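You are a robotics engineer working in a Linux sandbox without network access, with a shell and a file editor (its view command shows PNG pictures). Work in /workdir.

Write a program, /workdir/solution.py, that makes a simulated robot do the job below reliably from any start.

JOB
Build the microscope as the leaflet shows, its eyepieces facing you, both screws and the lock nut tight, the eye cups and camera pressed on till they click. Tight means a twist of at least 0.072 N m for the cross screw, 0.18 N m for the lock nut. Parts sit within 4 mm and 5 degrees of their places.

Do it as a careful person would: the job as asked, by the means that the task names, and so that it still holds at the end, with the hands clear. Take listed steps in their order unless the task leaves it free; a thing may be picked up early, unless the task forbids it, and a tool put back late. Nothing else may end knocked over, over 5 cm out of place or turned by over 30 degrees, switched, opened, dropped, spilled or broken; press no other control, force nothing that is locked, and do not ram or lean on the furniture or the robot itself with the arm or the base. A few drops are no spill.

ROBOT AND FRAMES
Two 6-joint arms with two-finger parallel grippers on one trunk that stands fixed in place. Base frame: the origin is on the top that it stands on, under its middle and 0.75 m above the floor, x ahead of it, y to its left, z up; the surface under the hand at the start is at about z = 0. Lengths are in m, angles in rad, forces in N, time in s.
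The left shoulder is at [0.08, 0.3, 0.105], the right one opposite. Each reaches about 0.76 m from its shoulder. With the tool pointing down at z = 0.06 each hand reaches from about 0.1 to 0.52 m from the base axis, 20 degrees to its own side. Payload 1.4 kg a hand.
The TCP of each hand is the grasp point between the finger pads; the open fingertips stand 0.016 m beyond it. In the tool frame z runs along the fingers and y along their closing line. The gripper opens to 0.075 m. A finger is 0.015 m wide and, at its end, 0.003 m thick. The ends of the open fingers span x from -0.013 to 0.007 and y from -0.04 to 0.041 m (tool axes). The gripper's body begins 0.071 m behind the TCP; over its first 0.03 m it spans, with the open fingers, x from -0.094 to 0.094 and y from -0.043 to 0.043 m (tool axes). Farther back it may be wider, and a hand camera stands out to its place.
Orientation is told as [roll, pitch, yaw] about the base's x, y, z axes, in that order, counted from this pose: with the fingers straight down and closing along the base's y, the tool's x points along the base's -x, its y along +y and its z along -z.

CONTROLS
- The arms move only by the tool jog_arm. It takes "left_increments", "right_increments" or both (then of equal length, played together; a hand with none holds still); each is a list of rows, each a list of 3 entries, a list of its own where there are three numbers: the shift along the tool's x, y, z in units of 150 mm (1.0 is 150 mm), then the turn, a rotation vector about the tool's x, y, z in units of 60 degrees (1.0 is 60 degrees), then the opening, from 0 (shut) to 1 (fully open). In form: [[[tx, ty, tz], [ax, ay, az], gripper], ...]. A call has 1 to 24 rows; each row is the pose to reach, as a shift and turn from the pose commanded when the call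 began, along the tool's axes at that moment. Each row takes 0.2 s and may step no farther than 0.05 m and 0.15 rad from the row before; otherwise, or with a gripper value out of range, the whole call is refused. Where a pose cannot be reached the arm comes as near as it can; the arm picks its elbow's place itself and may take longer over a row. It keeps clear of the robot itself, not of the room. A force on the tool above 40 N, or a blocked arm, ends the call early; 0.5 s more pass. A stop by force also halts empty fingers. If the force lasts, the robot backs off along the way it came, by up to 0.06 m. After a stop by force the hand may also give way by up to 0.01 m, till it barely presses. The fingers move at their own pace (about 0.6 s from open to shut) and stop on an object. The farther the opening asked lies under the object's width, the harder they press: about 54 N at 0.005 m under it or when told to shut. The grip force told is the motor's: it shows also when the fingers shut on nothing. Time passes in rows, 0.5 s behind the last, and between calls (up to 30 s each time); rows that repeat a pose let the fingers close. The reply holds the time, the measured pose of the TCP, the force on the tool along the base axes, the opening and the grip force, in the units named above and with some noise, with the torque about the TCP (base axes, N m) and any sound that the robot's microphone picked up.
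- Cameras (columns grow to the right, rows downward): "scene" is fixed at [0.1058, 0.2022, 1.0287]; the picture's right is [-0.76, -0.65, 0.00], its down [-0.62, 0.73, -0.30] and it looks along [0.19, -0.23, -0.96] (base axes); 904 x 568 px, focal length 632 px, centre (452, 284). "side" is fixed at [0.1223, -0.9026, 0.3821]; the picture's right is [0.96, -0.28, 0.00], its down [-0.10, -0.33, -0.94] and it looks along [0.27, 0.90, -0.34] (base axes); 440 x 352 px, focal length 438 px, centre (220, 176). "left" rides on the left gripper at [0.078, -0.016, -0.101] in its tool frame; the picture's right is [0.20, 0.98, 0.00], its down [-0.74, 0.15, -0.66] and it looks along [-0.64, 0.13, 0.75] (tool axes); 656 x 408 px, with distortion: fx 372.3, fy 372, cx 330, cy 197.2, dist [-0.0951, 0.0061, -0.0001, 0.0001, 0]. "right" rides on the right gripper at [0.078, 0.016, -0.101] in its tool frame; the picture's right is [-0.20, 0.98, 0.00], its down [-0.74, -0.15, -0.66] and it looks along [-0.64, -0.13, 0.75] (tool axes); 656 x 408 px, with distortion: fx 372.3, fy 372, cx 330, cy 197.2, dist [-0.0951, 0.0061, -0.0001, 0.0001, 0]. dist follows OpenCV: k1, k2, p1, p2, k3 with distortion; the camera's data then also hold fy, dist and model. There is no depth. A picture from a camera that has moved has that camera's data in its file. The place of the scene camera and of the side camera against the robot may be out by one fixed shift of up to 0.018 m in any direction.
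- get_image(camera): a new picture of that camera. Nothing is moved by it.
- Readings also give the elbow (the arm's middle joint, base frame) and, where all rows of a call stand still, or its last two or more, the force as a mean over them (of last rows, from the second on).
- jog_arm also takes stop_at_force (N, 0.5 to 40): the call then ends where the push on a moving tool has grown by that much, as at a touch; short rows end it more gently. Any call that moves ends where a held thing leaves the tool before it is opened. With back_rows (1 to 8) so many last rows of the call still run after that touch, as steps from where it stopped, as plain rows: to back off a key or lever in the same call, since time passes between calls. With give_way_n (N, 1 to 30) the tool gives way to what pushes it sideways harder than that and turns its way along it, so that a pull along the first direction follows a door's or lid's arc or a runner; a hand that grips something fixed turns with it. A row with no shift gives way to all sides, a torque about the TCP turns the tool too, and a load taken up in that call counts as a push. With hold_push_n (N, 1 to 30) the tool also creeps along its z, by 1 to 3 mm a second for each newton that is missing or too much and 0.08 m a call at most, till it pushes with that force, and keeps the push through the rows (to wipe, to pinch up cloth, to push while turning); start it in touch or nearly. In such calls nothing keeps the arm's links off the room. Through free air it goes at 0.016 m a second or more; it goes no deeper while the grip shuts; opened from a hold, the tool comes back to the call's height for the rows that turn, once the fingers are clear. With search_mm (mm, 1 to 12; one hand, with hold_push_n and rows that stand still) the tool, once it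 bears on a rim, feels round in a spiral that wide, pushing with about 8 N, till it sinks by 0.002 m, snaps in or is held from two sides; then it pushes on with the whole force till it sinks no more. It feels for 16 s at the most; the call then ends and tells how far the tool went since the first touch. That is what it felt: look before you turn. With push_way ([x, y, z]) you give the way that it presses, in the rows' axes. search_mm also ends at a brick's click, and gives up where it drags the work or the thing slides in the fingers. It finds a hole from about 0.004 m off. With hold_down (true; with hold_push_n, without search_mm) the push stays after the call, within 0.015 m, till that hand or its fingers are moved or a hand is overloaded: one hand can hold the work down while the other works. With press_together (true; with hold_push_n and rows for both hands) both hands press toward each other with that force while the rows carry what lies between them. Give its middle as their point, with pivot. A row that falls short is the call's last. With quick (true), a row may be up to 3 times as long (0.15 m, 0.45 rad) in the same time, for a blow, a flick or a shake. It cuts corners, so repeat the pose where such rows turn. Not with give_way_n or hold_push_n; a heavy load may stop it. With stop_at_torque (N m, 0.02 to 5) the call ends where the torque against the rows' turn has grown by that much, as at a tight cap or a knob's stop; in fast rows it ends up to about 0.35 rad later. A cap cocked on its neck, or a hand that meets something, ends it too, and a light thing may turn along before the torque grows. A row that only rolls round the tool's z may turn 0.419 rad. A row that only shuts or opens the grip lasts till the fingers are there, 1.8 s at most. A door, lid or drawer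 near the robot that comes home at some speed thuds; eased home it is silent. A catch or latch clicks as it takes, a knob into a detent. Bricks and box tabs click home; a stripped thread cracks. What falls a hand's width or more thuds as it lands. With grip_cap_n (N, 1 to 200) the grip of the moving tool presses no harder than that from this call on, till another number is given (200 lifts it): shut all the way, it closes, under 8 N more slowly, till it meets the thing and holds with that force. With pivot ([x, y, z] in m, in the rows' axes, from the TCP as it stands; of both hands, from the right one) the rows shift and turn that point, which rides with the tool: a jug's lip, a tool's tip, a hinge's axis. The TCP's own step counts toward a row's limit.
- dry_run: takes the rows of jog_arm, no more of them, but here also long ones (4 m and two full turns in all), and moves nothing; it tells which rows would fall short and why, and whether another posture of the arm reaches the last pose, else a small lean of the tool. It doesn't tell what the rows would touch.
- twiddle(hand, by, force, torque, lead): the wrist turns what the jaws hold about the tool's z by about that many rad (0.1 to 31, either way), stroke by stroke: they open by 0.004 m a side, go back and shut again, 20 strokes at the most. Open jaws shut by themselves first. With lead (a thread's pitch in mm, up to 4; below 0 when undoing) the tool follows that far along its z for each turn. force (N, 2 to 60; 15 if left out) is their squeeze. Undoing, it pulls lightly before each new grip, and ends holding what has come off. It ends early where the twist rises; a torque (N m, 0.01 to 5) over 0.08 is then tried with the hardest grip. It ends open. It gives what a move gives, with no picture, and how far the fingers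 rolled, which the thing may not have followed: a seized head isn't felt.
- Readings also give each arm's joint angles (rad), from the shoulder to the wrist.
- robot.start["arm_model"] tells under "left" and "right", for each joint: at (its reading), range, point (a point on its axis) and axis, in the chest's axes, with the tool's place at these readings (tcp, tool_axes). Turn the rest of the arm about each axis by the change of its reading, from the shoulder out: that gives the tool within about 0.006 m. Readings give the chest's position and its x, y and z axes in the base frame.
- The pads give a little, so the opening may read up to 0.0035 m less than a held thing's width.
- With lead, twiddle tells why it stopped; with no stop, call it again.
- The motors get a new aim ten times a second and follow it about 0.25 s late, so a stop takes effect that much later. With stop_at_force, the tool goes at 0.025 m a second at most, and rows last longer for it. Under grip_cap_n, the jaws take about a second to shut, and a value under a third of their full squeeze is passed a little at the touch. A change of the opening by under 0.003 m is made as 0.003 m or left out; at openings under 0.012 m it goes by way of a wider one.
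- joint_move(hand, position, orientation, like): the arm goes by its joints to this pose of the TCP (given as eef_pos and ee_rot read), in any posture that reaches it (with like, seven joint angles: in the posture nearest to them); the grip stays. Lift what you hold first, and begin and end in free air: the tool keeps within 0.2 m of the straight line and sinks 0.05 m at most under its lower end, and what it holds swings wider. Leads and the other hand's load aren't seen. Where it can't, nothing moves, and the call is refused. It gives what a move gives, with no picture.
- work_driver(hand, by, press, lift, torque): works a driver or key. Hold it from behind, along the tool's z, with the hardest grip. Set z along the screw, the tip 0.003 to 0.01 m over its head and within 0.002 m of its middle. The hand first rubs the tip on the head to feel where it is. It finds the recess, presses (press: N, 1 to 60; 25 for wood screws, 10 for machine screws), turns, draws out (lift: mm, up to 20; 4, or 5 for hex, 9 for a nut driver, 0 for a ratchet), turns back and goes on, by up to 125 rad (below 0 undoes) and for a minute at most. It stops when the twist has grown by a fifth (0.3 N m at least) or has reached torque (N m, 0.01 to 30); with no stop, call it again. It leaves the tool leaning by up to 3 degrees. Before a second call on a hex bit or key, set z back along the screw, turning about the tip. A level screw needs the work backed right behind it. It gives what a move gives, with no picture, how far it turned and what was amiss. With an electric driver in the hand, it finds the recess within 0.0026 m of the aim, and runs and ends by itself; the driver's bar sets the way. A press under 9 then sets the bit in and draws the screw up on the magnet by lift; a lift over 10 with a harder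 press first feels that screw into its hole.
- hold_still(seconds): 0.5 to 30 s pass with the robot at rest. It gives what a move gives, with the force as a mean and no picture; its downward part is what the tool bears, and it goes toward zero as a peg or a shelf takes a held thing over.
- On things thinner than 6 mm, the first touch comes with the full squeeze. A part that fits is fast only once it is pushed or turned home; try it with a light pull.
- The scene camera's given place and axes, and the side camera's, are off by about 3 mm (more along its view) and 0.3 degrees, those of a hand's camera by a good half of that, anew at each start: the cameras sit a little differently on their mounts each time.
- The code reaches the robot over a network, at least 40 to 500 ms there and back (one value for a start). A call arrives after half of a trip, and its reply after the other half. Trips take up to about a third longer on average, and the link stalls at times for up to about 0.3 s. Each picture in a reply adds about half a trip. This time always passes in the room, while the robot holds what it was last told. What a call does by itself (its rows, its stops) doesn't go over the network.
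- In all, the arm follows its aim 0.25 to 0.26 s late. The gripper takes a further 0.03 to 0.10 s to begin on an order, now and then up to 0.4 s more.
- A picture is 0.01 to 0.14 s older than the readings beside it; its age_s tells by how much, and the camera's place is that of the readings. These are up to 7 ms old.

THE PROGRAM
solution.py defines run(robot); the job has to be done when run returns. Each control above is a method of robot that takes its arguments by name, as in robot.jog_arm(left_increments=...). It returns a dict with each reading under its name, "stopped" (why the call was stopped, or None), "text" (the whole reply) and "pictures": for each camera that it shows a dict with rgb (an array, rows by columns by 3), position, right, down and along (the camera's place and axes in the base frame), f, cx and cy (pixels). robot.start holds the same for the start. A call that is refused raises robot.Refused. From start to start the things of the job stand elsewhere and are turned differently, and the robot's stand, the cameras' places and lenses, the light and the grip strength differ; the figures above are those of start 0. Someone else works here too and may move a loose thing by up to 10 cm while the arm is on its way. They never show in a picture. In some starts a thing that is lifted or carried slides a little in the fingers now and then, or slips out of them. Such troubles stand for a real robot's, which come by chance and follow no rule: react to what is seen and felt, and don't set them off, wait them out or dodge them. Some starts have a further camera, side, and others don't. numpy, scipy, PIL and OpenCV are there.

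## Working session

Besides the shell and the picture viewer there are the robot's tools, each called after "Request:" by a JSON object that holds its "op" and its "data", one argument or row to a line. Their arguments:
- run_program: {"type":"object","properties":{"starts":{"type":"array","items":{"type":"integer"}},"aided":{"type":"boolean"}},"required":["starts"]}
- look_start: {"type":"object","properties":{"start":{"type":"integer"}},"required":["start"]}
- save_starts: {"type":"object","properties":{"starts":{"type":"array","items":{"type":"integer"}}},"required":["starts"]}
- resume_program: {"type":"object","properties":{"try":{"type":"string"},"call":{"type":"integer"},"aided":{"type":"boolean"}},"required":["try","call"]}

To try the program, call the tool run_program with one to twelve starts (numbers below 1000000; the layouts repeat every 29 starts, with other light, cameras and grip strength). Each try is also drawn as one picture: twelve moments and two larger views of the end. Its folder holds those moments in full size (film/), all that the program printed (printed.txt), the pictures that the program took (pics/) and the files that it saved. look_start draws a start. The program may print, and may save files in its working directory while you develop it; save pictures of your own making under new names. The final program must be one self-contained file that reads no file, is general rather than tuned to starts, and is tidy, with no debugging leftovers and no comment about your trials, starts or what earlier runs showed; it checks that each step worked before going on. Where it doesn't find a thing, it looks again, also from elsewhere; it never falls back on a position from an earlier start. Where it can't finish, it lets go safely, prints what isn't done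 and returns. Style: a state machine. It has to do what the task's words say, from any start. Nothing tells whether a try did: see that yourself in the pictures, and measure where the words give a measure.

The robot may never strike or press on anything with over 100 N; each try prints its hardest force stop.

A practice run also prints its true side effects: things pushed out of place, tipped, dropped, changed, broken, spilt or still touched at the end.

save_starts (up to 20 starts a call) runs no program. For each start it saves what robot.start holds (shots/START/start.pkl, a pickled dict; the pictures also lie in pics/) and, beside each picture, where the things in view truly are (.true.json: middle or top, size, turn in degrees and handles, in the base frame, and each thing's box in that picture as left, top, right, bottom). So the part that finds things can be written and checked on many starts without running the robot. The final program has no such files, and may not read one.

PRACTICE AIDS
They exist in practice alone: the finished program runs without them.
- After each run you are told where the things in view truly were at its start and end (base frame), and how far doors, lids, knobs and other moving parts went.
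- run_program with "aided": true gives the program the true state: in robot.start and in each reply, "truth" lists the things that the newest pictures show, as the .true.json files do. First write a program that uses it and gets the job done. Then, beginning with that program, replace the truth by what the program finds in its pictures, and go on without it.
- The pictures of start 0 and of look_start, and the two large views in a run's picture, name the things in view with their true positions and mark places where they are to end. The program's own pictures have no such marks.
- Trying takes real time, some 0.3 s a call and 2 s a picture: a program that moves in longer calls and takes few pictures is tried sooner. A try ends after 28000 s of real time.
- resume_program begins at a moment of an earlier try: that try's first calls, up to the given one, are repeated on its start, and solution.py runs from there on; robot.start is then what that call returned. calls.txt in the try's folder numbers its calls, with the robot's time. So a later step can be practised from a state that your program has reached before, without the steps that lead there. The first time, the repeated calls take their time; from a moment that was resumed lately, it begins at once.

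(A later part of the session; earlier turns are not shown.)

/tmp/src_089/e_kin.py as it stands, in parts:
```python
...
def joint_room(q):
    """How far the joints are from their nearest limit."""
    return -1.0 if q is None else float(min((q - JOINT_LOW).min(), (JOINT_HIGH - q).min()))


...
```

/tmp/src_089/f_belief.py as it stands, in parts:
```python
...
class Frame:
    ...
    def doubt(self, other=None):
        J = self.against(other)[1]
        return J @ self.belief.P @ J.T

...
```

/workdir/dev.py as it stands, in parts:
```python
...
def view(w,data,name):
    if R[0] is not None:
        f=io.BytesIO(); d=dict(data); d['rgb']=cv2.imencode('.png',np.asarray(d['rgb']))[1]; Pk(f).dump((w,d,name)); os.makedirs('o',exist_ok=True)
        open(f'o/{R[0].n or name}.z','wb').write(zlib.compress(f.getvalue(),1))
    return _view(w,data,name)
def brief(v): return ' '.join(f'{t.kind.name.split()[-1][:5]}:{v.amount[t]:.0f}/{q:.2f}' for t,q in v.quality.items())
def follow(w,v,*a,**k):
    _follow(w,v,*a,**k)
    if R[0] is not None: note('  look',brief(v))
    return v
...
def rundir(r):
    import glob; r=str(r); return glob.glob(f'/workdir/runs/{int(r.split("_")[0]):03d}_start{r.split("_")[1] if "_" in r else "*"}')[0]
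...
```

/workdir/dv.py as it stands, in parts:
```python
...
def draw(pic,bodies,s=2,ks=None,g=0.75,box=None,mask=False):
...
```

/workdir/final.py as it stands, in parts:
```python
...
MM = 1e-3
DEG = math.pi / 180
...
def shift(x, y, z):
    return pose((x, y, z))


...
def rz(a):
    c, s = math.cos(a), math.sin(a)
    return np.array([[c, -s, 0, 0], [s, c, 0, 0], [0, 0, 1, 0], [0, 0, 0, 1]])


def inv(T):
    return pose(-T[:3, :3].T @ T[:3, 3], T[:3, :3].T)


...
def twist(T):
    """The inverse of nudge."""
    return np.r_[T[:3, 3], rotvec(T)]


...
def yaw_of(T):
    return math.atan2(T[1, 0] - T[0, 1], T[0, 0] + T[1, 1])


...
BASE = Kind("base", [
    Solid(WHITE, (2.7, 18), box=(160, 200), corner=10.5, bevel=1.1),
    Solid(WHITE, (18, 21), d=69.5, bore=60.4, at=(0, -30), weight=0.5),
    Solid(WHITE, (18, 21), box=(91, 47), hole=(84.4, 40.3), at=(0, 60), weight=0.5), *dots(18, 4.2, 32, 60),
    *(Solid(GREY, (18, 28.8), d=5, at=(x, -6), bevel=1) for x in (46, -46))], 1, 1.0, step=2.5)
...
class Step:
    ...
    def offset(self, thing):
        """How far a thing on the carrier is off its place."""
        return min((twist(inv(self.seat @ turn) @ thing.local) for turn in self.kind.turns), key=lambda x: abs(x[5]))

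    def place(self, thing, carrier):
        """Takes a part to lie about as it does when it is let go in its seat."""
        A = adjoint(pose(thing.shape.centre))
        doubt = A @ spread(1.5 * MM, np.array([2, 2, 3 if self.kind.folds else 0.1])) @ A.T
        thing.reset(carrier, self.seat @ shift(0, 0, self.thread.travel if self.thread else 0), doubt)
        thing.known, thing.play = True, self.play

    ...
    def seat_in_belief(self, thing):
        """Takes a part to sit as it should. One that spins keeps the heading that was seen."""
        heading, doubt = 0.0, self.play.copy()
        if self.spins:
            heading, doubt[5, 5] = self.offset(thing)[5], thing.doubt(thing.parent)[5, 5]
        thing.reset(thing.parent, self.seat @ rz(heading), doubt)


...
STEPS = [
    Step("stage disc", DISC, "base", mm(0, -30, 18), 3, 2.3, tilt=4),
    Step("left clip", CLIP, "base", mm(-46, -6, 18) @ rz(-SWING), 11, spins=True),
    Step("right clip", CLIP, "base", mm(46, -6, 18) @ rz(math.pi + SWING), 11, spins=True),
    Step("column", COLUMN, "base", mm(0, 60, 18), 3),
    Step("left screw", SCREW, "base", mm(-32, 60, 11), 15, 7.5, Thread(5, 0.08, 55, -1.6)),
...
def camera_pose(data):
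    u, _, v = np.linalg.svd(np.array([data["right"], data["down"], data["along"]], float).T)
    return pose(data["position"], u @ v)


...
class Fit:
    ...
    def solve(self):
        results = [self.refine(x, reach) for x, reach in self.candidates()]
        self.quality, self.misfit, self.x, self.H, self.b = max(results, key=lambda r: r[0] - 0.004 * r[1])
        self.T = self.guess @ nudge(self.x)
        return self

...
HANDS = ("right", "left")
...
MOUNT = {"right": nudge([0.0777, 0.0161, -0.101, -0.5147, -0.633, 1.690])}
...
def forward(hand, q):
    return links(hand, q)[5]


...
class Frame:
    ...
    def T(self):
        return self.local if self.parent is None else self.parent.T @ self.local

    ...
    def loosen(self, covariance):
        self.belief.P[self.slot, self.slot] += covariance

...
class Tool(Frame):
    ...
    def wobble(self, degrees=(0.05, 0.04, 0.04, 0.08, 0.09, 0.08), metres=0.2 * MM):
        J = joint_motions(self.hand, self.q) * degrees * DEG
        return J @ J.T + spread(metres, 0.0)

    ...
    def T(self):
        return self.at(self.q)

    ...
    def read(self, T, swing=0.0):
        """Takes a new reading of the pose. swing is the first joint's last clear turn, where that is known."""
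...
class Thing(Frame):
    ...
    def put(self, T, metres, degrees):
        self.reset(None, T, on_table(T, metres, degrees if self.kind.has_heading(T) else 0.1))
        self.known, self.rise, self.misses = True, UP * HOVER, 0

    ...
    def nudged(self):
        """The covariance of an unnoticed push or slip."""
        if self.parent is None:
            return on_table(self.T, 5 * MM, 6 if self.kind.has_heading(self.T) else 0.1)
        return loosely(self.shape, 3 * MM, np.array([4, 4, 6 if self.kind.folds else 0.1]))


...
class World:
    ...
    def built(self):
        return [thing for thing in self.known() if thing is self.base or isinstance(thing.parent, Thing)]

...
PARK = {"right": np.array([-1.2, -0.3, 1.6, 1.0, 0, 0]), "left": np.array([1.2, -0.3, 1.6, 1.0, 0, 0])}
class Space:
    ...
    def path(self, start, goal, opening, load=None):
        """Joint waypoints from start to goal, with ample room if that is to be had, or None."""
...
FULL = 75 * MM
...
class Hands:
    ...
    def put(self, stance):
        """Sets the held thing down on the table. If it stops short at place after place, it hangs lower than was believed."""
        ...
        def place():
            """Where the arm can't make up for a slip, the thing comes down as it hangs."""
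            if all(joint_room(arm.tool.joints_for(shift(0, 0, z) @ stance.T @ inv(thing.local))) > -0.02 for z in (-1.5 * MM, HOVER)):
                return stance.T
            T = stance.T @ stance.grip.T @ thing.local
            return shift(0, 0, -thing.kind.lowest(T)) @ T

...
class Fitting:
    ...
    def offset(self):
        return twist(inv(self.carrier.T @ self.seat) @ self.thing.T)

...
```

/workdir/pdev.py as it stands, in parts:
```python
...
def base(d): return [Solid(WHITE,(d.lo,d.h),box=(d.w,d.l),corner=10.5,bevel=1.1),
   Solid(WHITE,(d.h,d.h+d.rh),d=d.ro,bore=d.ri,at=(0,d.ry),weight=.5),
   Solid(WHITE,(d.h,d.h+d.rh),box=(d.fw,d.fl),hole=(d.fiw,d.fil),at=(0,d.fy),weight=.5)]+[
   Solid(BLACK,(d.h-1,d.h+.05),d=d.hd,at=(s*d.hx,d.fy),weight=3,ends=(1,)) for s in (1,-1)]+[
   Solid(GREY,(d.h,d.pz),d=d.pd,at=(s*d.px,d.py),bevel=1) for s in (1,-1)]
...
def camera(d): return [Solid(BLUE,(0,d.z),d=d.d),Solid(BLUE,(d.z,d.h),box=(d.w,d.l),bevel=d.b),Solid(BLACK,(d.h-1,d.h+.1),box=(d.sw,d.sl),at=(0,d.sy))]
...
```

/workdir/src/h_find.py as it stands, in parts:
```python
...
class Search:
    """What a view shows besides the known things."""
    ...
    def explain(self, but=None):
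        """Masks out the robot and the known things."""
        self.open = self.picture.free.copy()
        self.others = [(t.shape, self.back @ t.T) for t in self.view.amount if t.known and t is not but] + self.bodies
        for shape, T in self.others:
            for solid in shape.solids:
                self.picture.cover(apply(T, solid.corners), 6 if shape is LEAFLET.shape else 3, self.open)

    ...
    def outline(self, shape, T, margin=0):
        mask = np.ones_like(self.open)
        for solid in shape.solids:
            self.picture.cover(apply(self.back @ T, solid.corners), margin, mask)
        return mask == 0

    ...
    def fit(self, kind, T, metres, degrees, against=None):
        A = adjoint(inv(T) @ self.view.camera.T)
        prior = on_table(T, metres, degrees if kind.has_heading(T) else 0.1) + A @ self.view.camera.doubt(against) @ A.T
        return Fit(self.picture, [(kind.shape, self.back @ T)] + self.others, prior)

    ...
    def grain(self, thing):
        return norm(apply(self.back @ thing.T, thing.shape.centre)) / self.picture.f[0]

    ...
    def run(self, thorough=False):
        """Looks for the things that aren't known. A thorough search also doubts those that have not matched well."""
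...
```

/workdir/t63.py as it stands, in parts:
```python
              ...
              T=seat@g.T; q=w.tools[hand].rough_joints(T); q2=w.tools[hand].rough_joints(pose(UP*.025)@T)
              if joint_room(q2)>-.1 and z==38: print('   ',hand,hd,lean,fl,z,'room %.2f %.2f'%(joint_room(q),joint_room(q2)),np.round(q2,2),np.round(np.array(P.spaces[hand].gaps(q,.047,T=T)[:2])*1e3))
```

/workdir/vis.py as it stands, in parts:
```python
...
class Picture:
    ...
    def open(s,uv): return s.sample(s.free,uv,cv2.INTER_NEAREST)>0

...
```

View /workdir/v/b.png

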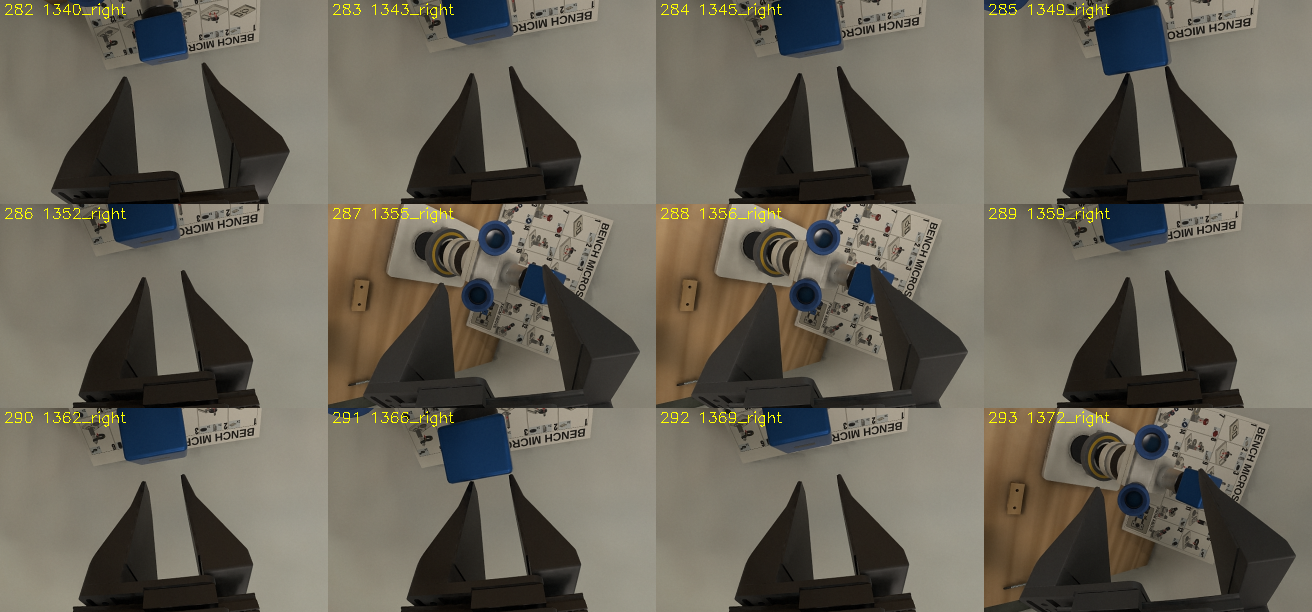

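View /workdir/v/a.png

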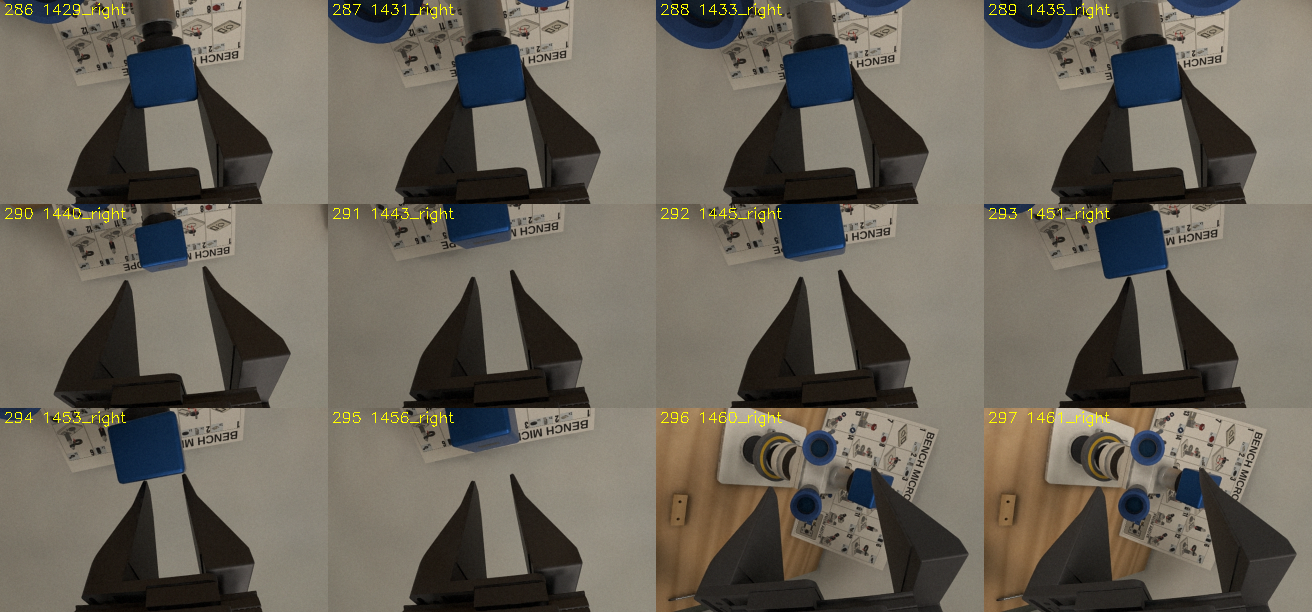

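```bash
cd /workdir; cat > off.py <<'E'
from dev import *
import glob,g_world
def load(f):
    d=json.load(open(f[:-4]+'.json')); d['rgb']=cv2.imread(f)[...,::-1].copy(); return d
def pics(r): return sorted(glob.glob(rundir(r)+'/pics/*.png'),key=lambda f:int(os.path.basename(f).split('_')[0]))
def cam(f): return os.path.basename(f)[:-4].split('_')[1]
def world(r):
    st={'pictures':{cam(f):load(f) for f in pics(r)[:4] if os.path.basename(f).startswith('000')}}
    g_world.told_pose=lambda s,h:camera_pose(s['pictures'][h])@inv(MOUNT[h])
    return World(st),st
def feed(w,f,width=FULL):
    d,c=load(f),cam(f)
    if c in HANDS: w.tools[c].read(camera_pose(d)@inv(MOUNT[c])); w.tools[c].width=width
    return w.view(d,c)
E
cat > t112.py <<'E'
from off import *
import h_find
def nt(*a):
    s=' '.join(map(fmt,a))
    if 'base' in s: print(s[:150])
h_find.note=g_world.note=nt
r=sys.argv[1]; w,st=world(r)
fs=pics(r); order=[f for c in ('scene',*HANDS) for f in fs[:4] if cam(f)==c and '/000_' in f]+[f for f in fs if '/000_' not in f][:int(sys.argv[2])]
for f in order:
    if '/000_' not in f:
        for h in HANDS:
            if h!=cam(f): w.tools[h].read(forward(h,PARK[h]))
    v=w.follow(feed(w,f)); s=Search(w,v); s.run(); b=w.base
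    if b.known and b in v.quality:
        s.explain(b); fits=[s.fit(BASE,b.T@rz(a),1*MM,.5).solve() for a in (0,math.pi)]
        print(os.path.basename(f),'yaw %.0f grain %.2f/%.2f worth %.2f amount %.0f'%(yaw_of(b.T)/DEG,s.grain(b)*1e3,b.grain*1e3,b.worth,v.amount[b]),'q',*['%.2f'%x.quality for x in fits],'open %.2f'%(s.open[s.outline(b.shape,b.T,3)].mean()))
E
python3 t112.py 89_114 14
```

```text
   patch [532 250] 179.7 1.62 base 1.62 column -1.00
000_scene.png yaw -92 grain 1.61/1.62 worth 1.74 amount 239 q 0.80 0.64 open 1.00
000_right.png yaw -92 grain 1.21/1.62 worth 1.74 amount 126 q 0.63 0.55 open 0.71
007_scene.png yaw -92 grain 1.62/1.62 worth 1.74 amount 240 q 0.81 0.64 open 1.00
016_right.png yaw -92 grain 1.22/1.62 worth 1.74 amount 301 q 0.84 0.46 open 0.94
019_right.png yaw -92 grain 0.83/1.62 worth 1.74 amount 270 q 0.90 0.66 open 0.67
   review base 1.817 1.867
021_right.png yaw -92 grain 0.89/0.89 worth 1.82 amount 376 q 0.90 0.52 open 0.86
027_left.png yaw -92 grain 0.68/0.89 worth 1.82 amount 34 q 0.98 0.98 open 0.89
034_right.png yaw -92 grain 1.27/0.89 worth 1.82 amount 57 q 0.90 0.78 open 0.94
036_right.png yaw -92 grain 1.21/0.89 worth 1.82 amount 239 q 0.91 0.63 open 0.97
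   review base 0.8694 0.9194
   patch [317 96] 123.8 0.4546 base -1.00
   patch [313 100] 121.9 0.4185 base -1.00
   patch [317 103] 122.7 0.4124 base -1.00
```

```bash
cd /workdir; cat > t113.py <<'E'
from off import *
r=sys.argv[1]; x,y,yaw=map(float,sys.argv[2:5]); w,st=world(r); fs=pics(r)
w.base.put(shift(x,y,0)@rz(yaw*DEG),1*MM,.5); built={'base':w.base}
for s,t in zip(STEPS,w.things[1:]):
    s.place(t,built[s.carrier]); s.seat_in_belief(t); built[s.name]=t
w.tools['left'].read(forward('left',PARK['left']))
c=built['camera']; tool=w.tools['right']
for a in sys.argv[5:]:
    k=int(a.rstrip('pwo')); v=feed(w,fs[k],FULL if 'o' in a else 26*MM)
    if 'p' in a: tool.loosen(40*tool.wobble()); c.parent.loosen(c.parent.play/2)
    if 'w' in a:
        for i in range(3):
            tool.loosen(200*tool.wobble()); w.follow(v)
    T0=inv(v.camera.T)@c.T; w.follow(v); print(a,brief(v),'| moved',fmt(twist(inv(T0)@inv(v.camera.T)@c.T)),'off',fmt(STEPS[-1].offset(c)),'room %.2f'%joint_room(tool.q),fmt(tool.q.round(2)[None]))
E
python3 t113.py 89_120 0.365 -0.095 -91 287wo 288o 282wo 283 284 285p 286 287o 289 290 291p 292 293o 295 296 297p 298; grep -n "JOINT_LOW" src/e_kin.py | head -2
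```

```text
287wo base:195/0.91 lamp:200/0.89 cup:139/0.93 cup:143/0.86 barre:115/0.85 head:83/0.24 camer:57/0.77 arm:59/0.78 tube:48/0.61 disc:40/0.64 eyepi:31/0.50 eyepi:29/0.76 | moved [-0.0 -0.1 0.1|0.0 -0.0 -0.0] off [0.0 -0.1 0.0|0.2 0.0 2.2] room 0.34 [0.68 -0.54 1.63 1.2 0.04 1.58]
288o base:195/0.90 lamp:199/0.89 cup:144/0.86 cup:139/0.92 barre:115/0.84 head:83/0.18 arm:59/0.77 camer:58/0.72 tube:48/0.54 disc:38/0.58 eyepi:32/0.68 eyepi:29/0.70 | moved [-0.3 -0.3 0.1|0.0 -0.0 0.0] off [0.0 -0.2 0.0|0.2 0.0 2.1] room 0.34 [0.68 -0.54 1.63 1.2 0.04 1.58]
282wo camer:95/0.69 tube:29/0.72 cup:11/0.74 | moved [-0.0 -0.0 -0.0|-0.0 -0.0 -0.0] off [0.0 -0.1 -0.0|0.1 -0.0 2.2] room 0.12 [1.01 -0.03 1.09 1.42 -0.72 0.81]
283 camer:71/0.74 | moved [-0.5 0.1 0.4|-0.0 0.1 -0.0] off [0.1 -0.1 -0.0|0.1 -0.0 2.2] room 0.24 [0.94 0.01 1.06 1.3 -0.76 0.71]
284 camer:73/0.65 | moved [0.3 -0.3 0.4|0.0 0.0 -0.1] off [0.1 -0.1 -0.0|0.1 -0.0 2.2] room 0.30 [0.93 -0.03 1.16 1.24 -0.75 0.7]
285p camer:49/0.00 tube:26/0.47 cup:21/0.12 | moved [-4.4 0.8 2.0|0.3 0.8 1.0] off [0.1 -0.1 -0.0|0.1 -0.0 2.2] room 0.39 [0.93 -0.06 1.26 1.15 -0.77 0.69]
286 camer:71/0.62 | moved [0.1 -0.2 -1.5|-0.3 -0.0 -0.1] off [0.1 -0.1 -0.1|0.1 -0.1 2.2] room 0.28 [0.94 -0.01 1.09 1.26 -0.74 0.68]
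287o base:198/0.91 lamp:200/0.89 cup:147/0.86 cup:139/0.93 barre:115/0.85 head:83/0.23 arm:59/0.79 camer:57/0.76 tube:48/0.60 disc:37/0.71 eyepi:31/0.50 eyepi:29/0.76 | moved [-1.3 0.3 3.5|0.8 0.3 -0.2] off [0.1 -0.1 -0.1|0.1 -0.1 2.2] room 0.34 [0.68 -0.54 1.63 1.2 0.04 1.58]
289 camer:84/0.70 | moved [-0.1 0.3 1.1|0.1 0.2 -0.0] off [0.0 -0.1 -0.1|0.0 -0.0 2.2] room 0.30 [0.91 -0.04 1.11 1.23 -0.69 0.62]
290 camer:89/0.55 | moved [-0.2 0.1 -0.1|0.1 0.1 0.0] off [0.0 -0.1 -0.1|0.0 -0.0 2.2] room 0.34 [0.92 -0.06 1.18 1.19 -0.7 0.63]
291p camer:49/0.00 tube:26/0.44 cup:16/0.45 | moved [0.3 -1.1 -1.3|-0.2 -0.1 -0.8] off [0.0 -0.1 -0.1|0.0 -0.0 2.2] room 0.44 [0.92 -0.09 1.3 1.1 -0.72 0.63]
292 camer:74/0.71 | moved [0.3 -1.1 1.3|0.0 0.1 -2.2] off [0.0 -0.1 -0.1|0.0 -0.0 2.2] room 0.32 [0.92 -0.04 1.12 1.21 -0.69 0.62]
293o base:199/0.90 lamp:200/0.89 cup:145/0.93 cup:143/0.86 barre:115/0.84 head:83/0.23 arm:60/0.78 camer:57/0.75 tube:48/0.62 disc:37/0.71 eyepi:32/0.45 eyepi:29/0.70 clip:6/0.91 | moved [-0.6 -0.3 0.0|0.1 0.0 2.7] off [0.1 -0.2 -0.0|-0.0 -0.0 2.0] room 0.34 [0.69 -0.54 1.63 1.2 0.03 1.58]
295 camer:84/0.70 | moved [-0.1 0.0 0.0|-0.0 0.0 -0.0] off [0.1 -0.2 -0.0|-0.0 -0.0 2.0] room 0.32 [0.91 -0.05 1.13 1.22 -0.68 0.61]
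296 camer:88/0.52 | moved [-0.1 0.0 -0.2|0.0 0.0 0.0] off [0.1 -0.2 -0.0|-0.0 -0.0 2.0] room 0.35 [0.91 -0.06 1.19 1.19 -0.69 0.62]
297p camer:48/0.00 tube:24/0.17 cup:11/0.55 | moved [0.4 -0.5 -0.2|-0.1 -0.1 -0.3] off [0.1 -0.2 -0.0|-0.0 -0.0 2.0] room 0.44 [0.91 -0.09 1.31 1.09 -0.71 0.62]
298 camer:83/0.81 | moved [0.4 -0.7 0.7|-0.0 0.0 -1.7] off [0.1 -0.2 -0.0|-0.0 -0.0 2.0] room 0.33 [0.92 -0.05 1.12 1.21 -0.67 0.6]
10:JOINT_LOW = np.array([-2.5, -1.0, 0.45, -1.5359, -1.5359, -2.0595])
67:    return -1.0 if q is None else float(min((q - JOINT_LOW).min(), (JOINT_HIGH - q).min()))
```

```bash
cd /workdir; cat >> t113.py <<'E'
    if 'p' in a:
        back=inv(v.camera.T); vis=[t for t in v.amount]; im=dv.draw(v.picture,[(t.shape,back@t.T) for t in vis],2,ks=range(len(vis)),g=0.7); ims=globals().get('ims',[])+[im[:420,350:1000]]
        for m in (1,4,16):
            f=w.fit(v,c,m*c.nudged()).solve(); print('   wide',m,'%.2f %.0f'%(f.quality,f.misfit),fmt(f.x))
        print('   doubt',fmt(np.sqrt(np.diag(c.doubt(v.camera)))))
cv2.imwrite('v/a.png',np.hstack(ims))
E
python3 t113.py 89_122 0.379 -0.07 -86 296wo 297o 290wo 291 292 293p 294p | cut -c1-150 | tail -11; cp v/a.png v/b.png; python3 t113.py 89_120 0.365 -0.095 -91 287wo 288o 282wo 283 284 285p 286 287o 289 290 291p | cut -c1-150 | tail -14; python3 -c "
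import cv2,numpy as np
cv2.imwrite('v/a.png',np.vstack([cv2.imread('v/a.png'),cv2.imread('v/b.png')]))"; grep -n "def wobble" -A10 src/f_belief.py
```

```text
292 camer:89/0.65 | moved [-0.6 0.5 0.1|0.1 0.1 0.0] off [-0.0 -0.2 0.1|0.3 0.0 1.8] room 0.39 [0.86 0.02 1.15 1.14 -0.65 0.49]
293p camer:30/0.19 tube:25/0.36 cup:12/0.60 | moved [0.0 0.2 0.9|0.1 0.1 -0.7] off [-0.0 -0.2 0.1|0.4 0.0 1.9] room 0.48 [0.86 0 1.25 1.06 -0.65 0.49]
   wide 1 0.24 3 [-4.6 0.1 3.2|-0.8 -0.1 1.1]
   wide 4 0.36 6 [9.3 -8.4 4.3|-11.8 -0.6 7.7]
   wide 16 0.63 2 [7.9 -10.2 4.2|-15.0 2.1 19.9]
   doubt [2.8 2.0 1.3|0.5 0.7 2.4]
294p camer:46/0.00 tube:31/0.46 cup:16/0.32 | moved [-5.8 -3.5 -0.7|-0.4 0.3 2.6] off [-0.0 -0.2 0.1|0.4 0.0 1.9] room 0.49 [0.86 0.02 1.25 1.05 -0.67
   wide 1 0.30 1 [0.7 -1.6 -0.0|-2.6 -1.7 0.3]
   wide 4 0.19 0 [2.1 -1.2 -0.3|-1.5 -2.5 4.0]
   wide 16 0.08 0 [4.2 1.6 -4.6|5.5 -2.6 3.7]
   doubt [0.3 0.9 0.4|0.5 0.7 3.1]
285p camer:49/0.00 tube:26/0.47 cup:21/0.12 | moved [-4.4 0.8 2.0|0.3 0.8 1.0] off [0.1 -0.1 -0.0|0.1 -0.0 2.2] room 0.39 [0.93 -0.06 1.26 1.15 -0.77 
   wide 1 0.52 5 [1.7 -4.6 -4.6|-0.9 2.3 2.3]
   wide 4 0.24 1 [2.8 -1.1 -4.1|2.3 -0.6 1.0]
   wide 16 0.42 1 [2.8 -10.2 -1.5|0.7 2.0 7.0]
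   doubt [0.4 2.3 0.9|0.5 0.6 2.8]
286 camer:71/0.62 | moved [0.1 -0.2 -1.5|-0.3 -0.0 -0.1] off [0.1 -0.1 -0.1|0.1 -0.1 2.2] room 0.28 [0.94 -0.01 1.09 1.26 -0.74 0.68]
287o base:198/0.91 lamp:200/0.89 cup:147/0.86 cup:139/0.93 barre:115/0.85 head:83/0.23 arm:59/0.79 camer:57/0.76 tube:48/0.60 disc:37/0.71 eyepi:31/0.
289 camer:84/0.70 | moved [-0.1 0.3 1.1|0.1 0.2 -0.0] off [0.0 -0.1 -0.1|0.0 -0.0 2.2] room 0.30 [0.91 -0.04 1.11 1.23 -0.69 0.62]
290 camer:89/0.55 | moved [-0.2 0.1 -0.1|0.1 0.1 0.0] off [0.0 -0.1 -0.1|0.0 -0.0 2.2] room 0.34 [0.92 -0.06 1.18 1.19 -0.7 0.63]
291p camer:49/0.00 tube:26/0.44 cup:16/0.45 | moved [0.3 -1.1 -1.3|-0.2 -0.1 -0.8] off [0.0 -0.1 -0.1|0.0 -0.0 2.2] room 0.44 [0.92 -0.09 1.3 1.1 -0.7
   wide 1 0.00 0 [-0.5 0.0 -2.5|0.7 -0.1 0.2]
   wide 4 0.90 1 [1.2 -0.7 -2.3|-0.2 -0.3 -9.3]
   wide 16 0.19 1 [-2.1 9.5 -1.7|0.1 1.1 -7.8]
   doubt [2.8 1.9 1.4|0.5 0.7 2.4]
107:    def wobble(self, degrees=(0.05, 0.04, 0.04, 0.08, 0.09, 0.08), metres=0.2 * MM):
108-        J = joint_motions(self.hand, self.q) * degrees * DEG
109-        return J @ J.T + spread(metres, 0.0)
110-
111-    def torques(self, q):
112-        """What the weights turn the joints with."""
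113-        torques = np.zeros(6)
114-        _, upper, fore, wrist, palm, tool = links(self.hand, q)
115-        masses = ((1.47, upper, (0, 0, 0.13), 2), (0.98, fore, (0, 0, 0.13), 3), (0.47, wrist, (0, 0, 0.04), 4),
116-                  (0.4, palm, (0, 0, 0), 5), (0.7, tool, (-0.035, 0, -0.087), 6), (self.load, tool, (0, 0, 0), 6))
117-        places = np.array([T[:3, 3] for T in (upper, upper, fore, wrist, palm, palm)])
```

View /workdir/v/a.png

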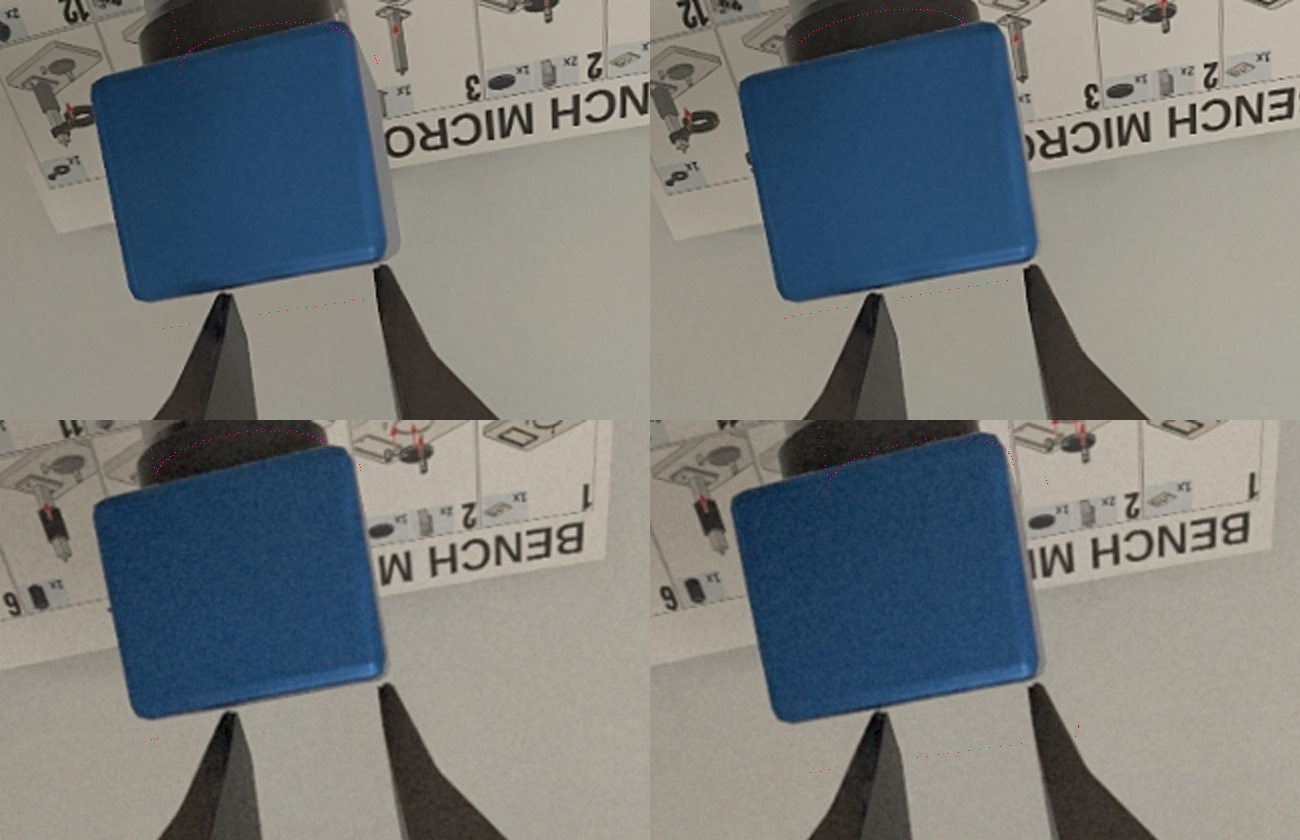

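```bash
cd /workdir && grep -n "class Pressing" src/l_fit.py && sed -n "$(grep -n 'class Pressing' src/l_fit.py | cut -d: -f1),+190p" src/l_fit.py
```

```text
206:class Pressing:
class Pressing:
    """Presses a part that sits on the head home with the fingertips."""

    OPENING, HEIGHT, FORCES = 26 * MM, 22 * MM, (5, 9, 13, 17, 21, 25, 29)

    def __init__(self, hands, step, thing):
        self.hands, self.step, self.thing, self.astray = hands, step, thing, False
        planner = Planner(hands.world, thing)
        stances = [s for s in planner.in_place() if planner.strain(s.hand, s.T @ shift(0, 0, self.HEIGHT) @ self.touching(s)) < math.inf]
        if not stances:
            raise Stuck("no hand has room to press the %s" % step.name)
        stance = min(stances, key=lambda s: s.cost + 10 * max(0.05 - self.room(s), 0) + 2 * abs((s.T @ s.grip.T)[:3, 2] @ thing.parent.T[:3, 0]))
        note("pressing", desc(stance), self.room(stance))
        self.arm = hands.use(stance.hand)
        thing.relabel(stance.T)
        self.touch = self.touching(stance)

    def touching(self, stance):
        """The tool's pose against the part when the fingertips lie on its top."""
        corners = apply(stance.grip.T, TIP_CORNERS)
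        tip = np.average(corners, 0, np.exp(-corners[:, 2] / MM))
        return pose(UP * self.thing.shape.high[2] - tip) @ stance.grip.T

    def room(self, stance):
        """How far the command stays from the joints' limits in a firm push."""
        tool = self.hands.world.tools[stance.hand]
        q = tool.rough_joints(stance.T @ shift(0, 0, 0.015) @ stance.grip.T)
        return -1.0 if q is None else joint_room(q + tool.leading(q, FINGERTIP, -24 * stance.T[:3, 2]))

    def goal(self, height):
        return self.thing.T @ shift(0, 0, height) @ self.touch

    def look(self):
        tool, head = self.arm.tool, self.thing.parent
        tool.loosen(40 * tool.wobble())
        head.loosen(head.play / 2)
        self.astray = self.hands.look(self.arm.hand).lacks(self.thing, 0.3)

    def run(self):
        """The fingertips creep ahead under the push, so each new try starts farther back."""
        arm, creep = self.arm, np.zeros(3)
        arm.travel(arm.joints_for(self.goal(self.HEIGHT)), self.OPENING)
        for _ in range(3):
            aside = -creep * min(1, 11 * MM / (norm(creep) + 1e-9))
            for height, tolerance in ((12 * MM, 1.5 * MM), (4 * MM, 0.7 * MM)):
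                self.hands.look(arm.hand)
                arm.glide([pose(aside) @ self.goal(height)], 5 * MM)
                arm.settle(pose(aside) @ self.goal(height), tolerance, FINGERTIP, self.thing.T[:3, 2])
            creep = self.push(aside) - aside
            if self.hands.world.clicked or self.astray or norm(creep) < 6 * MM:
                break
        arm.glide([self.goal(self.HEIGHT)])

    def push(self, aside):
        """Pushes harder and harder till the click is heard, and tells where on the part the fingertips were then.

        The push aims at the head's axis, or the head would spin."""
        arm, world = self.arm, self.hands.world
        start, axis, place = pose(aside) @ self.goal(-1 * MM), self.thing.T[:3, 2], self.thing.T[:3, 3]
        inward = unit((self.thing.parent.T[:3, 3] - apply(start, FINGERTIP)) * (1, 1, 0))
        way, against, pushes = inward * norm(axis[:2]) - UP * axis[2], np.zeros(3), []
        for force in self.FORCES:
            pushes += [arm.command(pose(against) @ start, way * (force - less)) for less in (4, 2, 0)]
            going = arm.play(pushes[-3:] + pushes[-1:] * 2)
            self.look()
            drift, spot = self.thing.T[:3, 3] - place, apply(arm.tool.T - self.goal(0), FINGERTIP)
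            drift, spot = (v - axis * (axis @ v) for v in (drift, spot))
            against -= 0.7 * drift
            note("pressed", force, self.step.offset(self.thing), drift * 1000, spot * 1000, arm.force)
            if world.clicked or self.astray or not going or max(norm(drift), norm(spot)) > 10 * MM:
                break
        arm.play(pushes[::-2] + [arm.command(pose(axis * height) @ start) for height in (0, 4 * MM, 10 * MM, 15 * MM)])
        return spot
```

```bash
cd /workdir && sed -n "$(grep -n 'def review' src/h_find.py | cut -d: -f1),+50p" src/h_find.py && grep -n "def survey" -A45 src/k_hands.py && grep -n "def recover" -A40 src/o_job.py && grep -n "def press" -A30 src/o_job.py
```

```text
sed: -e expression #1, char 4: unknown command: '
'
```

```bash
cd /workdir && grep -n "def review" src/*.py; grep -n "def review" -A42 src/h_find.py; grep -n "def survey" -A45 src/k_hands.py; grep -n "def recover" -A40 src/o_job.py; grep -n "def press" -A30 src/o_job.py; grep -n "def lacks" -A14 src/*.py; grep -n "def support" -A14 src/*.py
```

```text
src/h_find.py:190:    def review(self, thing):
src/h_find.py:218:    def review_rest(self, thing):
190:    def review(self, thing):
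191-        """Checks that a loose thing is what it was taken for, and that it lies the right way round.
192-
193-        Sheen and shadow may spoil the colours round it, so its edges suffice if it has matched well before."""
194-        self.explain(thing)
195-        uv = self.picture.project(apply(self.back @ thing.T, thing.kind.skin))
196-        if self.open[self.outline(thing.shape, thing.T, 3)].mean() > (0.99 if thing.kind is SCREW else 0.7):
197-            worth = self.view.quality[thing] + self.match(thing.kind, thing.T)
198-            best, T = self.best_turn(thing.kind, thing.T, worth + 0.05)
199-            note("   review", thing.kind.name, worth, best)
200-            proven = self.view.quality[thing] > max(0.6, 2.15 - thing.worth) and self.view.amount[thing] > 20
201-            if best < SURE and self.has_rival(uv.mean(0), best) or best < (1.2 if thing.kind is SCREW else 1.1) and not proven:
202-                self.world.doubt_in(thing)
203-            elif best > max(worth + 0.05, 1.1):
204-                self.adopt(thing, T, best)
205-            thing.grain, thing.worth = min(thing.grain, self.grain(thing)), max(thing.worth, worth)
206-        self.explain()
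207-
208-    def best_rest(self, kind, T, worth):
209-        """The best of a pose and of the other ways in which a fallen part may lie there."""
210-        middle, axis = apply(T, kind.shape.centre), T[:3, 2] if abs(T[2, 2]) < 0.9 else T[:3, 0]
211-        for rest in kind.rests:
212-            yaws = range(0, 360, 90) if kind.has_heading(rest) else (0,)
213-            for X in (kind.laid(rest, middle, math.atan2(axis[1], axis[0]) + yaw * DEG) for yaw in yaws):
214-                other, X = self.confirm(kind, X, 3 * MM, 6)
215-                worth, T = max((worth, T), (other, X), key=lambda option: option[0])
216-        return worth, T
217-
218:    def review_rest(self, thing):
219-        """Checks which way up a fallen part lies."""
220-        self.explain(thing)
221-        worth = self.view.quality[thing] + self.match(thing.kind, thing.T) + 0.05
222-        best, T = self.best_rest(thing.kind, thing.T, worth)
223-        note("   rests", thing.kind.name, worth, best, thing.T[2, :3], T[2, :3])
224-        if best > max(worth, 1.1):
225-            self.adopt(thing, T, best)
226-
227-    def has_rival(self, middle, worth):
228-        """Whether the patch at a place in the picture is taken for one of the missing things, which matches it better."""
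229-        patches = [patch for patch in self.patches() if norm(patch[0] - middle) < 0.7 * patch[1]]
230-        return any(self.identify(*patch, worth + 0.15) for patch in patches[:1])
231-
232-    def run(self, thorough=False):
233-        """Looks for the things that aren't known. A thorough search also doubts those that have not matched well."""
234-        if self.maps is None:
235-            return
236-        for thing in list(self.view.quality):
237-            unsure = self.view.lacks(thing) or thorough and thing.worth < SURE
238-            if thing.known and thing.loose and self.grain(thing) < (2 if unsure else 0.7) * thing.grain:
239-                self.review(thing)
240-        for thing in self.world.things[-2:]:
241-            if not thing.known:
242-                guesses = [self.guess(LEAFLET, (0.6, y, 0), 0.06, np.eye(4), (-8, 0, 8)) for y in np.arange(-0.6, 0.7, 0.12)]
243-                score, T = max(guesses, key=lambda g: g[0])
244-                worth, T = self.confirm(LEAFLET, T, 8 * MM, 3) if score > 0.5 else (0, T)
245-                note("   leaflet", score, worth, T[:2, 3], yaw_of(T) / DEG)
246-                if worth < 1.2:
247-                    break
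248-                self.adopt(thing, T, worth)
249-        tried, patches = [], self.patches()
250-        while patches:
251-            middle, width, scale, votes = patches.pop(0)
252-            if all(norm(np.r_[middle, 2 * width] - other) > 0.25 * width for other in tried):
253-                tried.append(np.r_[middle, 2 * width])
254-                if self.identify(middle, width, scale, votes):
255-                    patches = self.patches()
256-        for thing in self.world.things:
257-            if thorough and self.world.may_lie_on_base(thing):
258-                self.search_base(thing)
259-                self.explain()
260-        self.strangers = [self.on_table(middle[None])[0] for middle, width, scale, _ in self.patches() if 5 * MM < width * scale < 0.1]
90:    def survey(self):
91-        """Looks over the whole table."""
92-        for camera in ("scene", *HANDS):
93-            search = Search(self.world, self.world.follow(self.world.view(self.robot.start["pictures"][camera], camera)))
94-            search.run()
95-        for hand, arm in self.arms.items():
96-            arm.play(joint_rows(hand, arm.tool.q, arm.tool.q - (0, 0.4, 0, 0, 0, 0)))
97-            self.park(hand)
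98-        self.search("scene")
99-        self.find([self.world.base], np.array([0.35, -0.3]))
100-        self.look_round()
101-
102-    def look_round(self):
103-        for point in self.lookouts():
104-            self.search_at(point, 0.3)
105-        self.find(self.world.things[:-3], self.world.base.T[:2, 3])
106-
107-    def lookouts(self):
108-        base = self.world.base
109-        return np.clip(LOOKOUTS + (0, base.T[1, 3] if base.known else -0.25), -0.75, 0.6)
110-
111-    def find(self, things, near):
112-        """Searches round a place, then wherever something unnamed lies, from new sides till the things are found."""
113-        for distance, slant in ((0.26, (0, 0)), (0.2, (0.5, -0.4)), (0.24, (0.3, 0.7))):
114-            if all(thing.known for thing in things):
115-                return
116-            strangers, seen = self.search_at(near, distance, slant, True), [near]
117-            if not all(thing.known for thing in things):
118-                self.park_both()
119-                strangers += self.search("scene", True) + [thing.T[:3, 3] for thing in self.world.doubtful()]
120-            if any(map(self.world.may_lie_on_base, things)):
121-                strangers += list(apply(self.world.base.T, BASE_LOOKOUTS))
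122-            while not all(thing.known for thing in things):
123-                places = [(norm(p[:2] - near) + cost, p[:2]) for group, cost in ((strangers, 0), (self.lookouts(), 0.3)) for p in group
124-                          if min(norm(p[:2] - other) for other in seen) > 0.07 and -0.02 < p[0] < 0.7 and self.world.may_hold(p)]
125-                if not places:
126-                    break
127-                seen.append(min(places, key=lambda place: place[0])[1])
128-                strangers += self.search_at(seen[-1], distance, slant, True)
129-
130-    def forget(self, thing):
131-        """Takes a thing to be somewhere near where it was. A hand that had it opens."""
132-        arm = next((arm for arm in self.arms.values() if arm.held is thing), None)
133-        thing.attach(None)
134-        thing.fallen = True
135-        self.world.doubt_in(thing)
224:    def recover(self):
225-        if isinstance(self.trouble, Lost):
226-            self.seek(self.trouble.thing)
227-        elif isinstance(self.trouble, Stuck):
228-            self.world.refused.clear()
229-            self.doubt_parts()
230-            self.hands.look_round()
231-        self.empty_hands()
232-        return self.plan
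233-
234-    def doubt_parts(self):
235-        for thing in self.parts if self.step else ():
236-            if thing.known and thing.loose and not self.hands.finds_in_place(thing):
237-                self.hands.forget(thing)
238-
239-    def seek(self, thing):
240-        if thing not in self.built.values() or len(self.built) == 1:
241-            over_seat = thing in self.parts and self.step.is_over(thing, self.carrier)
242-            self.hands.forget(thing)
243-            if not (over_seat and self.hands.finds_in_seat(thing, self.step, self.carrier)):
244-                self.hands.find([thing], thing.T[:2, 3])
245-
246-    def empty_hands(self):
247-        """Puts a held part back where it came from; a built one is let go where it is."""
248-        for arm in self.hands.arms.values():
249-            step = self.step_of(arm.held)
250-            if step:
251-                arm.held.attach(self.built[step.carrier])
252-                arm.grip(min(arm.tool.width + 7 * MM, FULL))
253-            elif arm.held:
254-                self.hands.put_away(arm, self.errand.pick)
255-
256-    def give_up(self):
257-        for action in (self.empty_hands, self.hands.lower_and_open, self.hands.park_both):
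258-            with contextlib.suppress(Trouble, self.robot.Refused):
259-                action()
260-        print("Stopped because %s." % self.trouble)
261-        return self.report
262-
263-    def finish(self):
264-        self.hands.park_both()
182:    def press(self):
183-        step, thing = self.step, self.fitted
184-        self.tries["pressing", step.name] += 1
185-        if self.tries["pressing", step.name] > self.MOST_TRIES:
186-            self.undone.append("the click of the " + step.name)
187-            return self.accept
188-        Pressing(self.hands, step, thing).run()
189-        HEAD_STEP.seat_in_belief(self.carrier)
190-        thing.loosen(spread(0.7 * MM, 0.1))
191-        return self.check
192-
193-    def turn(self):
194-        Turning(self.hands, self.step, self.carrier, self.fitted).run(self.trouble is not None)
195-        return self.accept
196-
197-    def accept(self):
198-        step, thing = self.step, self.fitted
199-        step.seat_in_belief(thing)
200-        self.built[step.name], self.trouble, self.troubles, self.errands = thing, None, 0, 0
201-        self.world.refused.clear()
202-        self.world.thudded = False
203-        self.tries.clear()
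204-        for other in self.built.values() if self.step is SHADING_STEP else ():
205-            other.loosen(other.spin())
206-        return self.plan
207-
208-    def straighten(self):
209-        step = self.askew
210-        thing = self.built[step.name]
211-        self.tries["straightening", step.name] += 1
212-        self.hands.examine(thing, step, 1)
src/g_world.py:87:    def lacks(self, thing, quality=SEEN):
src/g_world.py-88-        return thing in self.quality and self.amount[thing] > 20 and self.quality[thing] <= quality
src/g_world.py-89-
src/g_world.py-90-
src/g_world.py-91-ROBOT = [(STAND, np.eye(4))] + [(ARM_FOOT, shift(x, y, 0)) for x, y, _ in ROOT.values()]
src/g_world.py-92-
src/g_world.py-93-
src/g_world.py-94-def note(*words):
src/g_world.py-95-    pass
src/g_world.py-96-
src/g_world.py-97-
src/g_world.py-98-def desc(stance):
src/g_world.py-99-    return ""
src/g_world.py-100-
src/g_world.py-101-
src/g_world.py:82:    def support(self, thing):
src/g_world.py-83-        """How well a thing was seen together with what rides on it, which vouches for it where its own outline is faint."""
src/g_world.py-84-        group = [thing] + [t for t in self.quality if t.parent is thing]
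src/g_world.py-85-        return np.average([self.quality.get(t, 0.0) for t in group], weights=[self.amount.get(t, 0.0) + 1 for t in group])
src/g_world.py-86-
src/g_world.py-87-    def lacks(self, thing, quality=SEEN):
src/g_world.py-88-        return thing in self.quality and self.amount[thing] > 20 and self.quality[thing] <= quality
src/g_world.py-89-
src/g_world.py-90-
src/g_world.py-91-ROBOT = [(STAND, np.eye(4))] + [(ARM_FOOT, shift(x, y, 0)) for x, y, _ in ROOT.values()]
src/g_world.py-92-
src/g_world.py-93-
src/g_world.py-94-def note(*words):
src/g_world.py-95-    pass
src/g_world.py-96-
```

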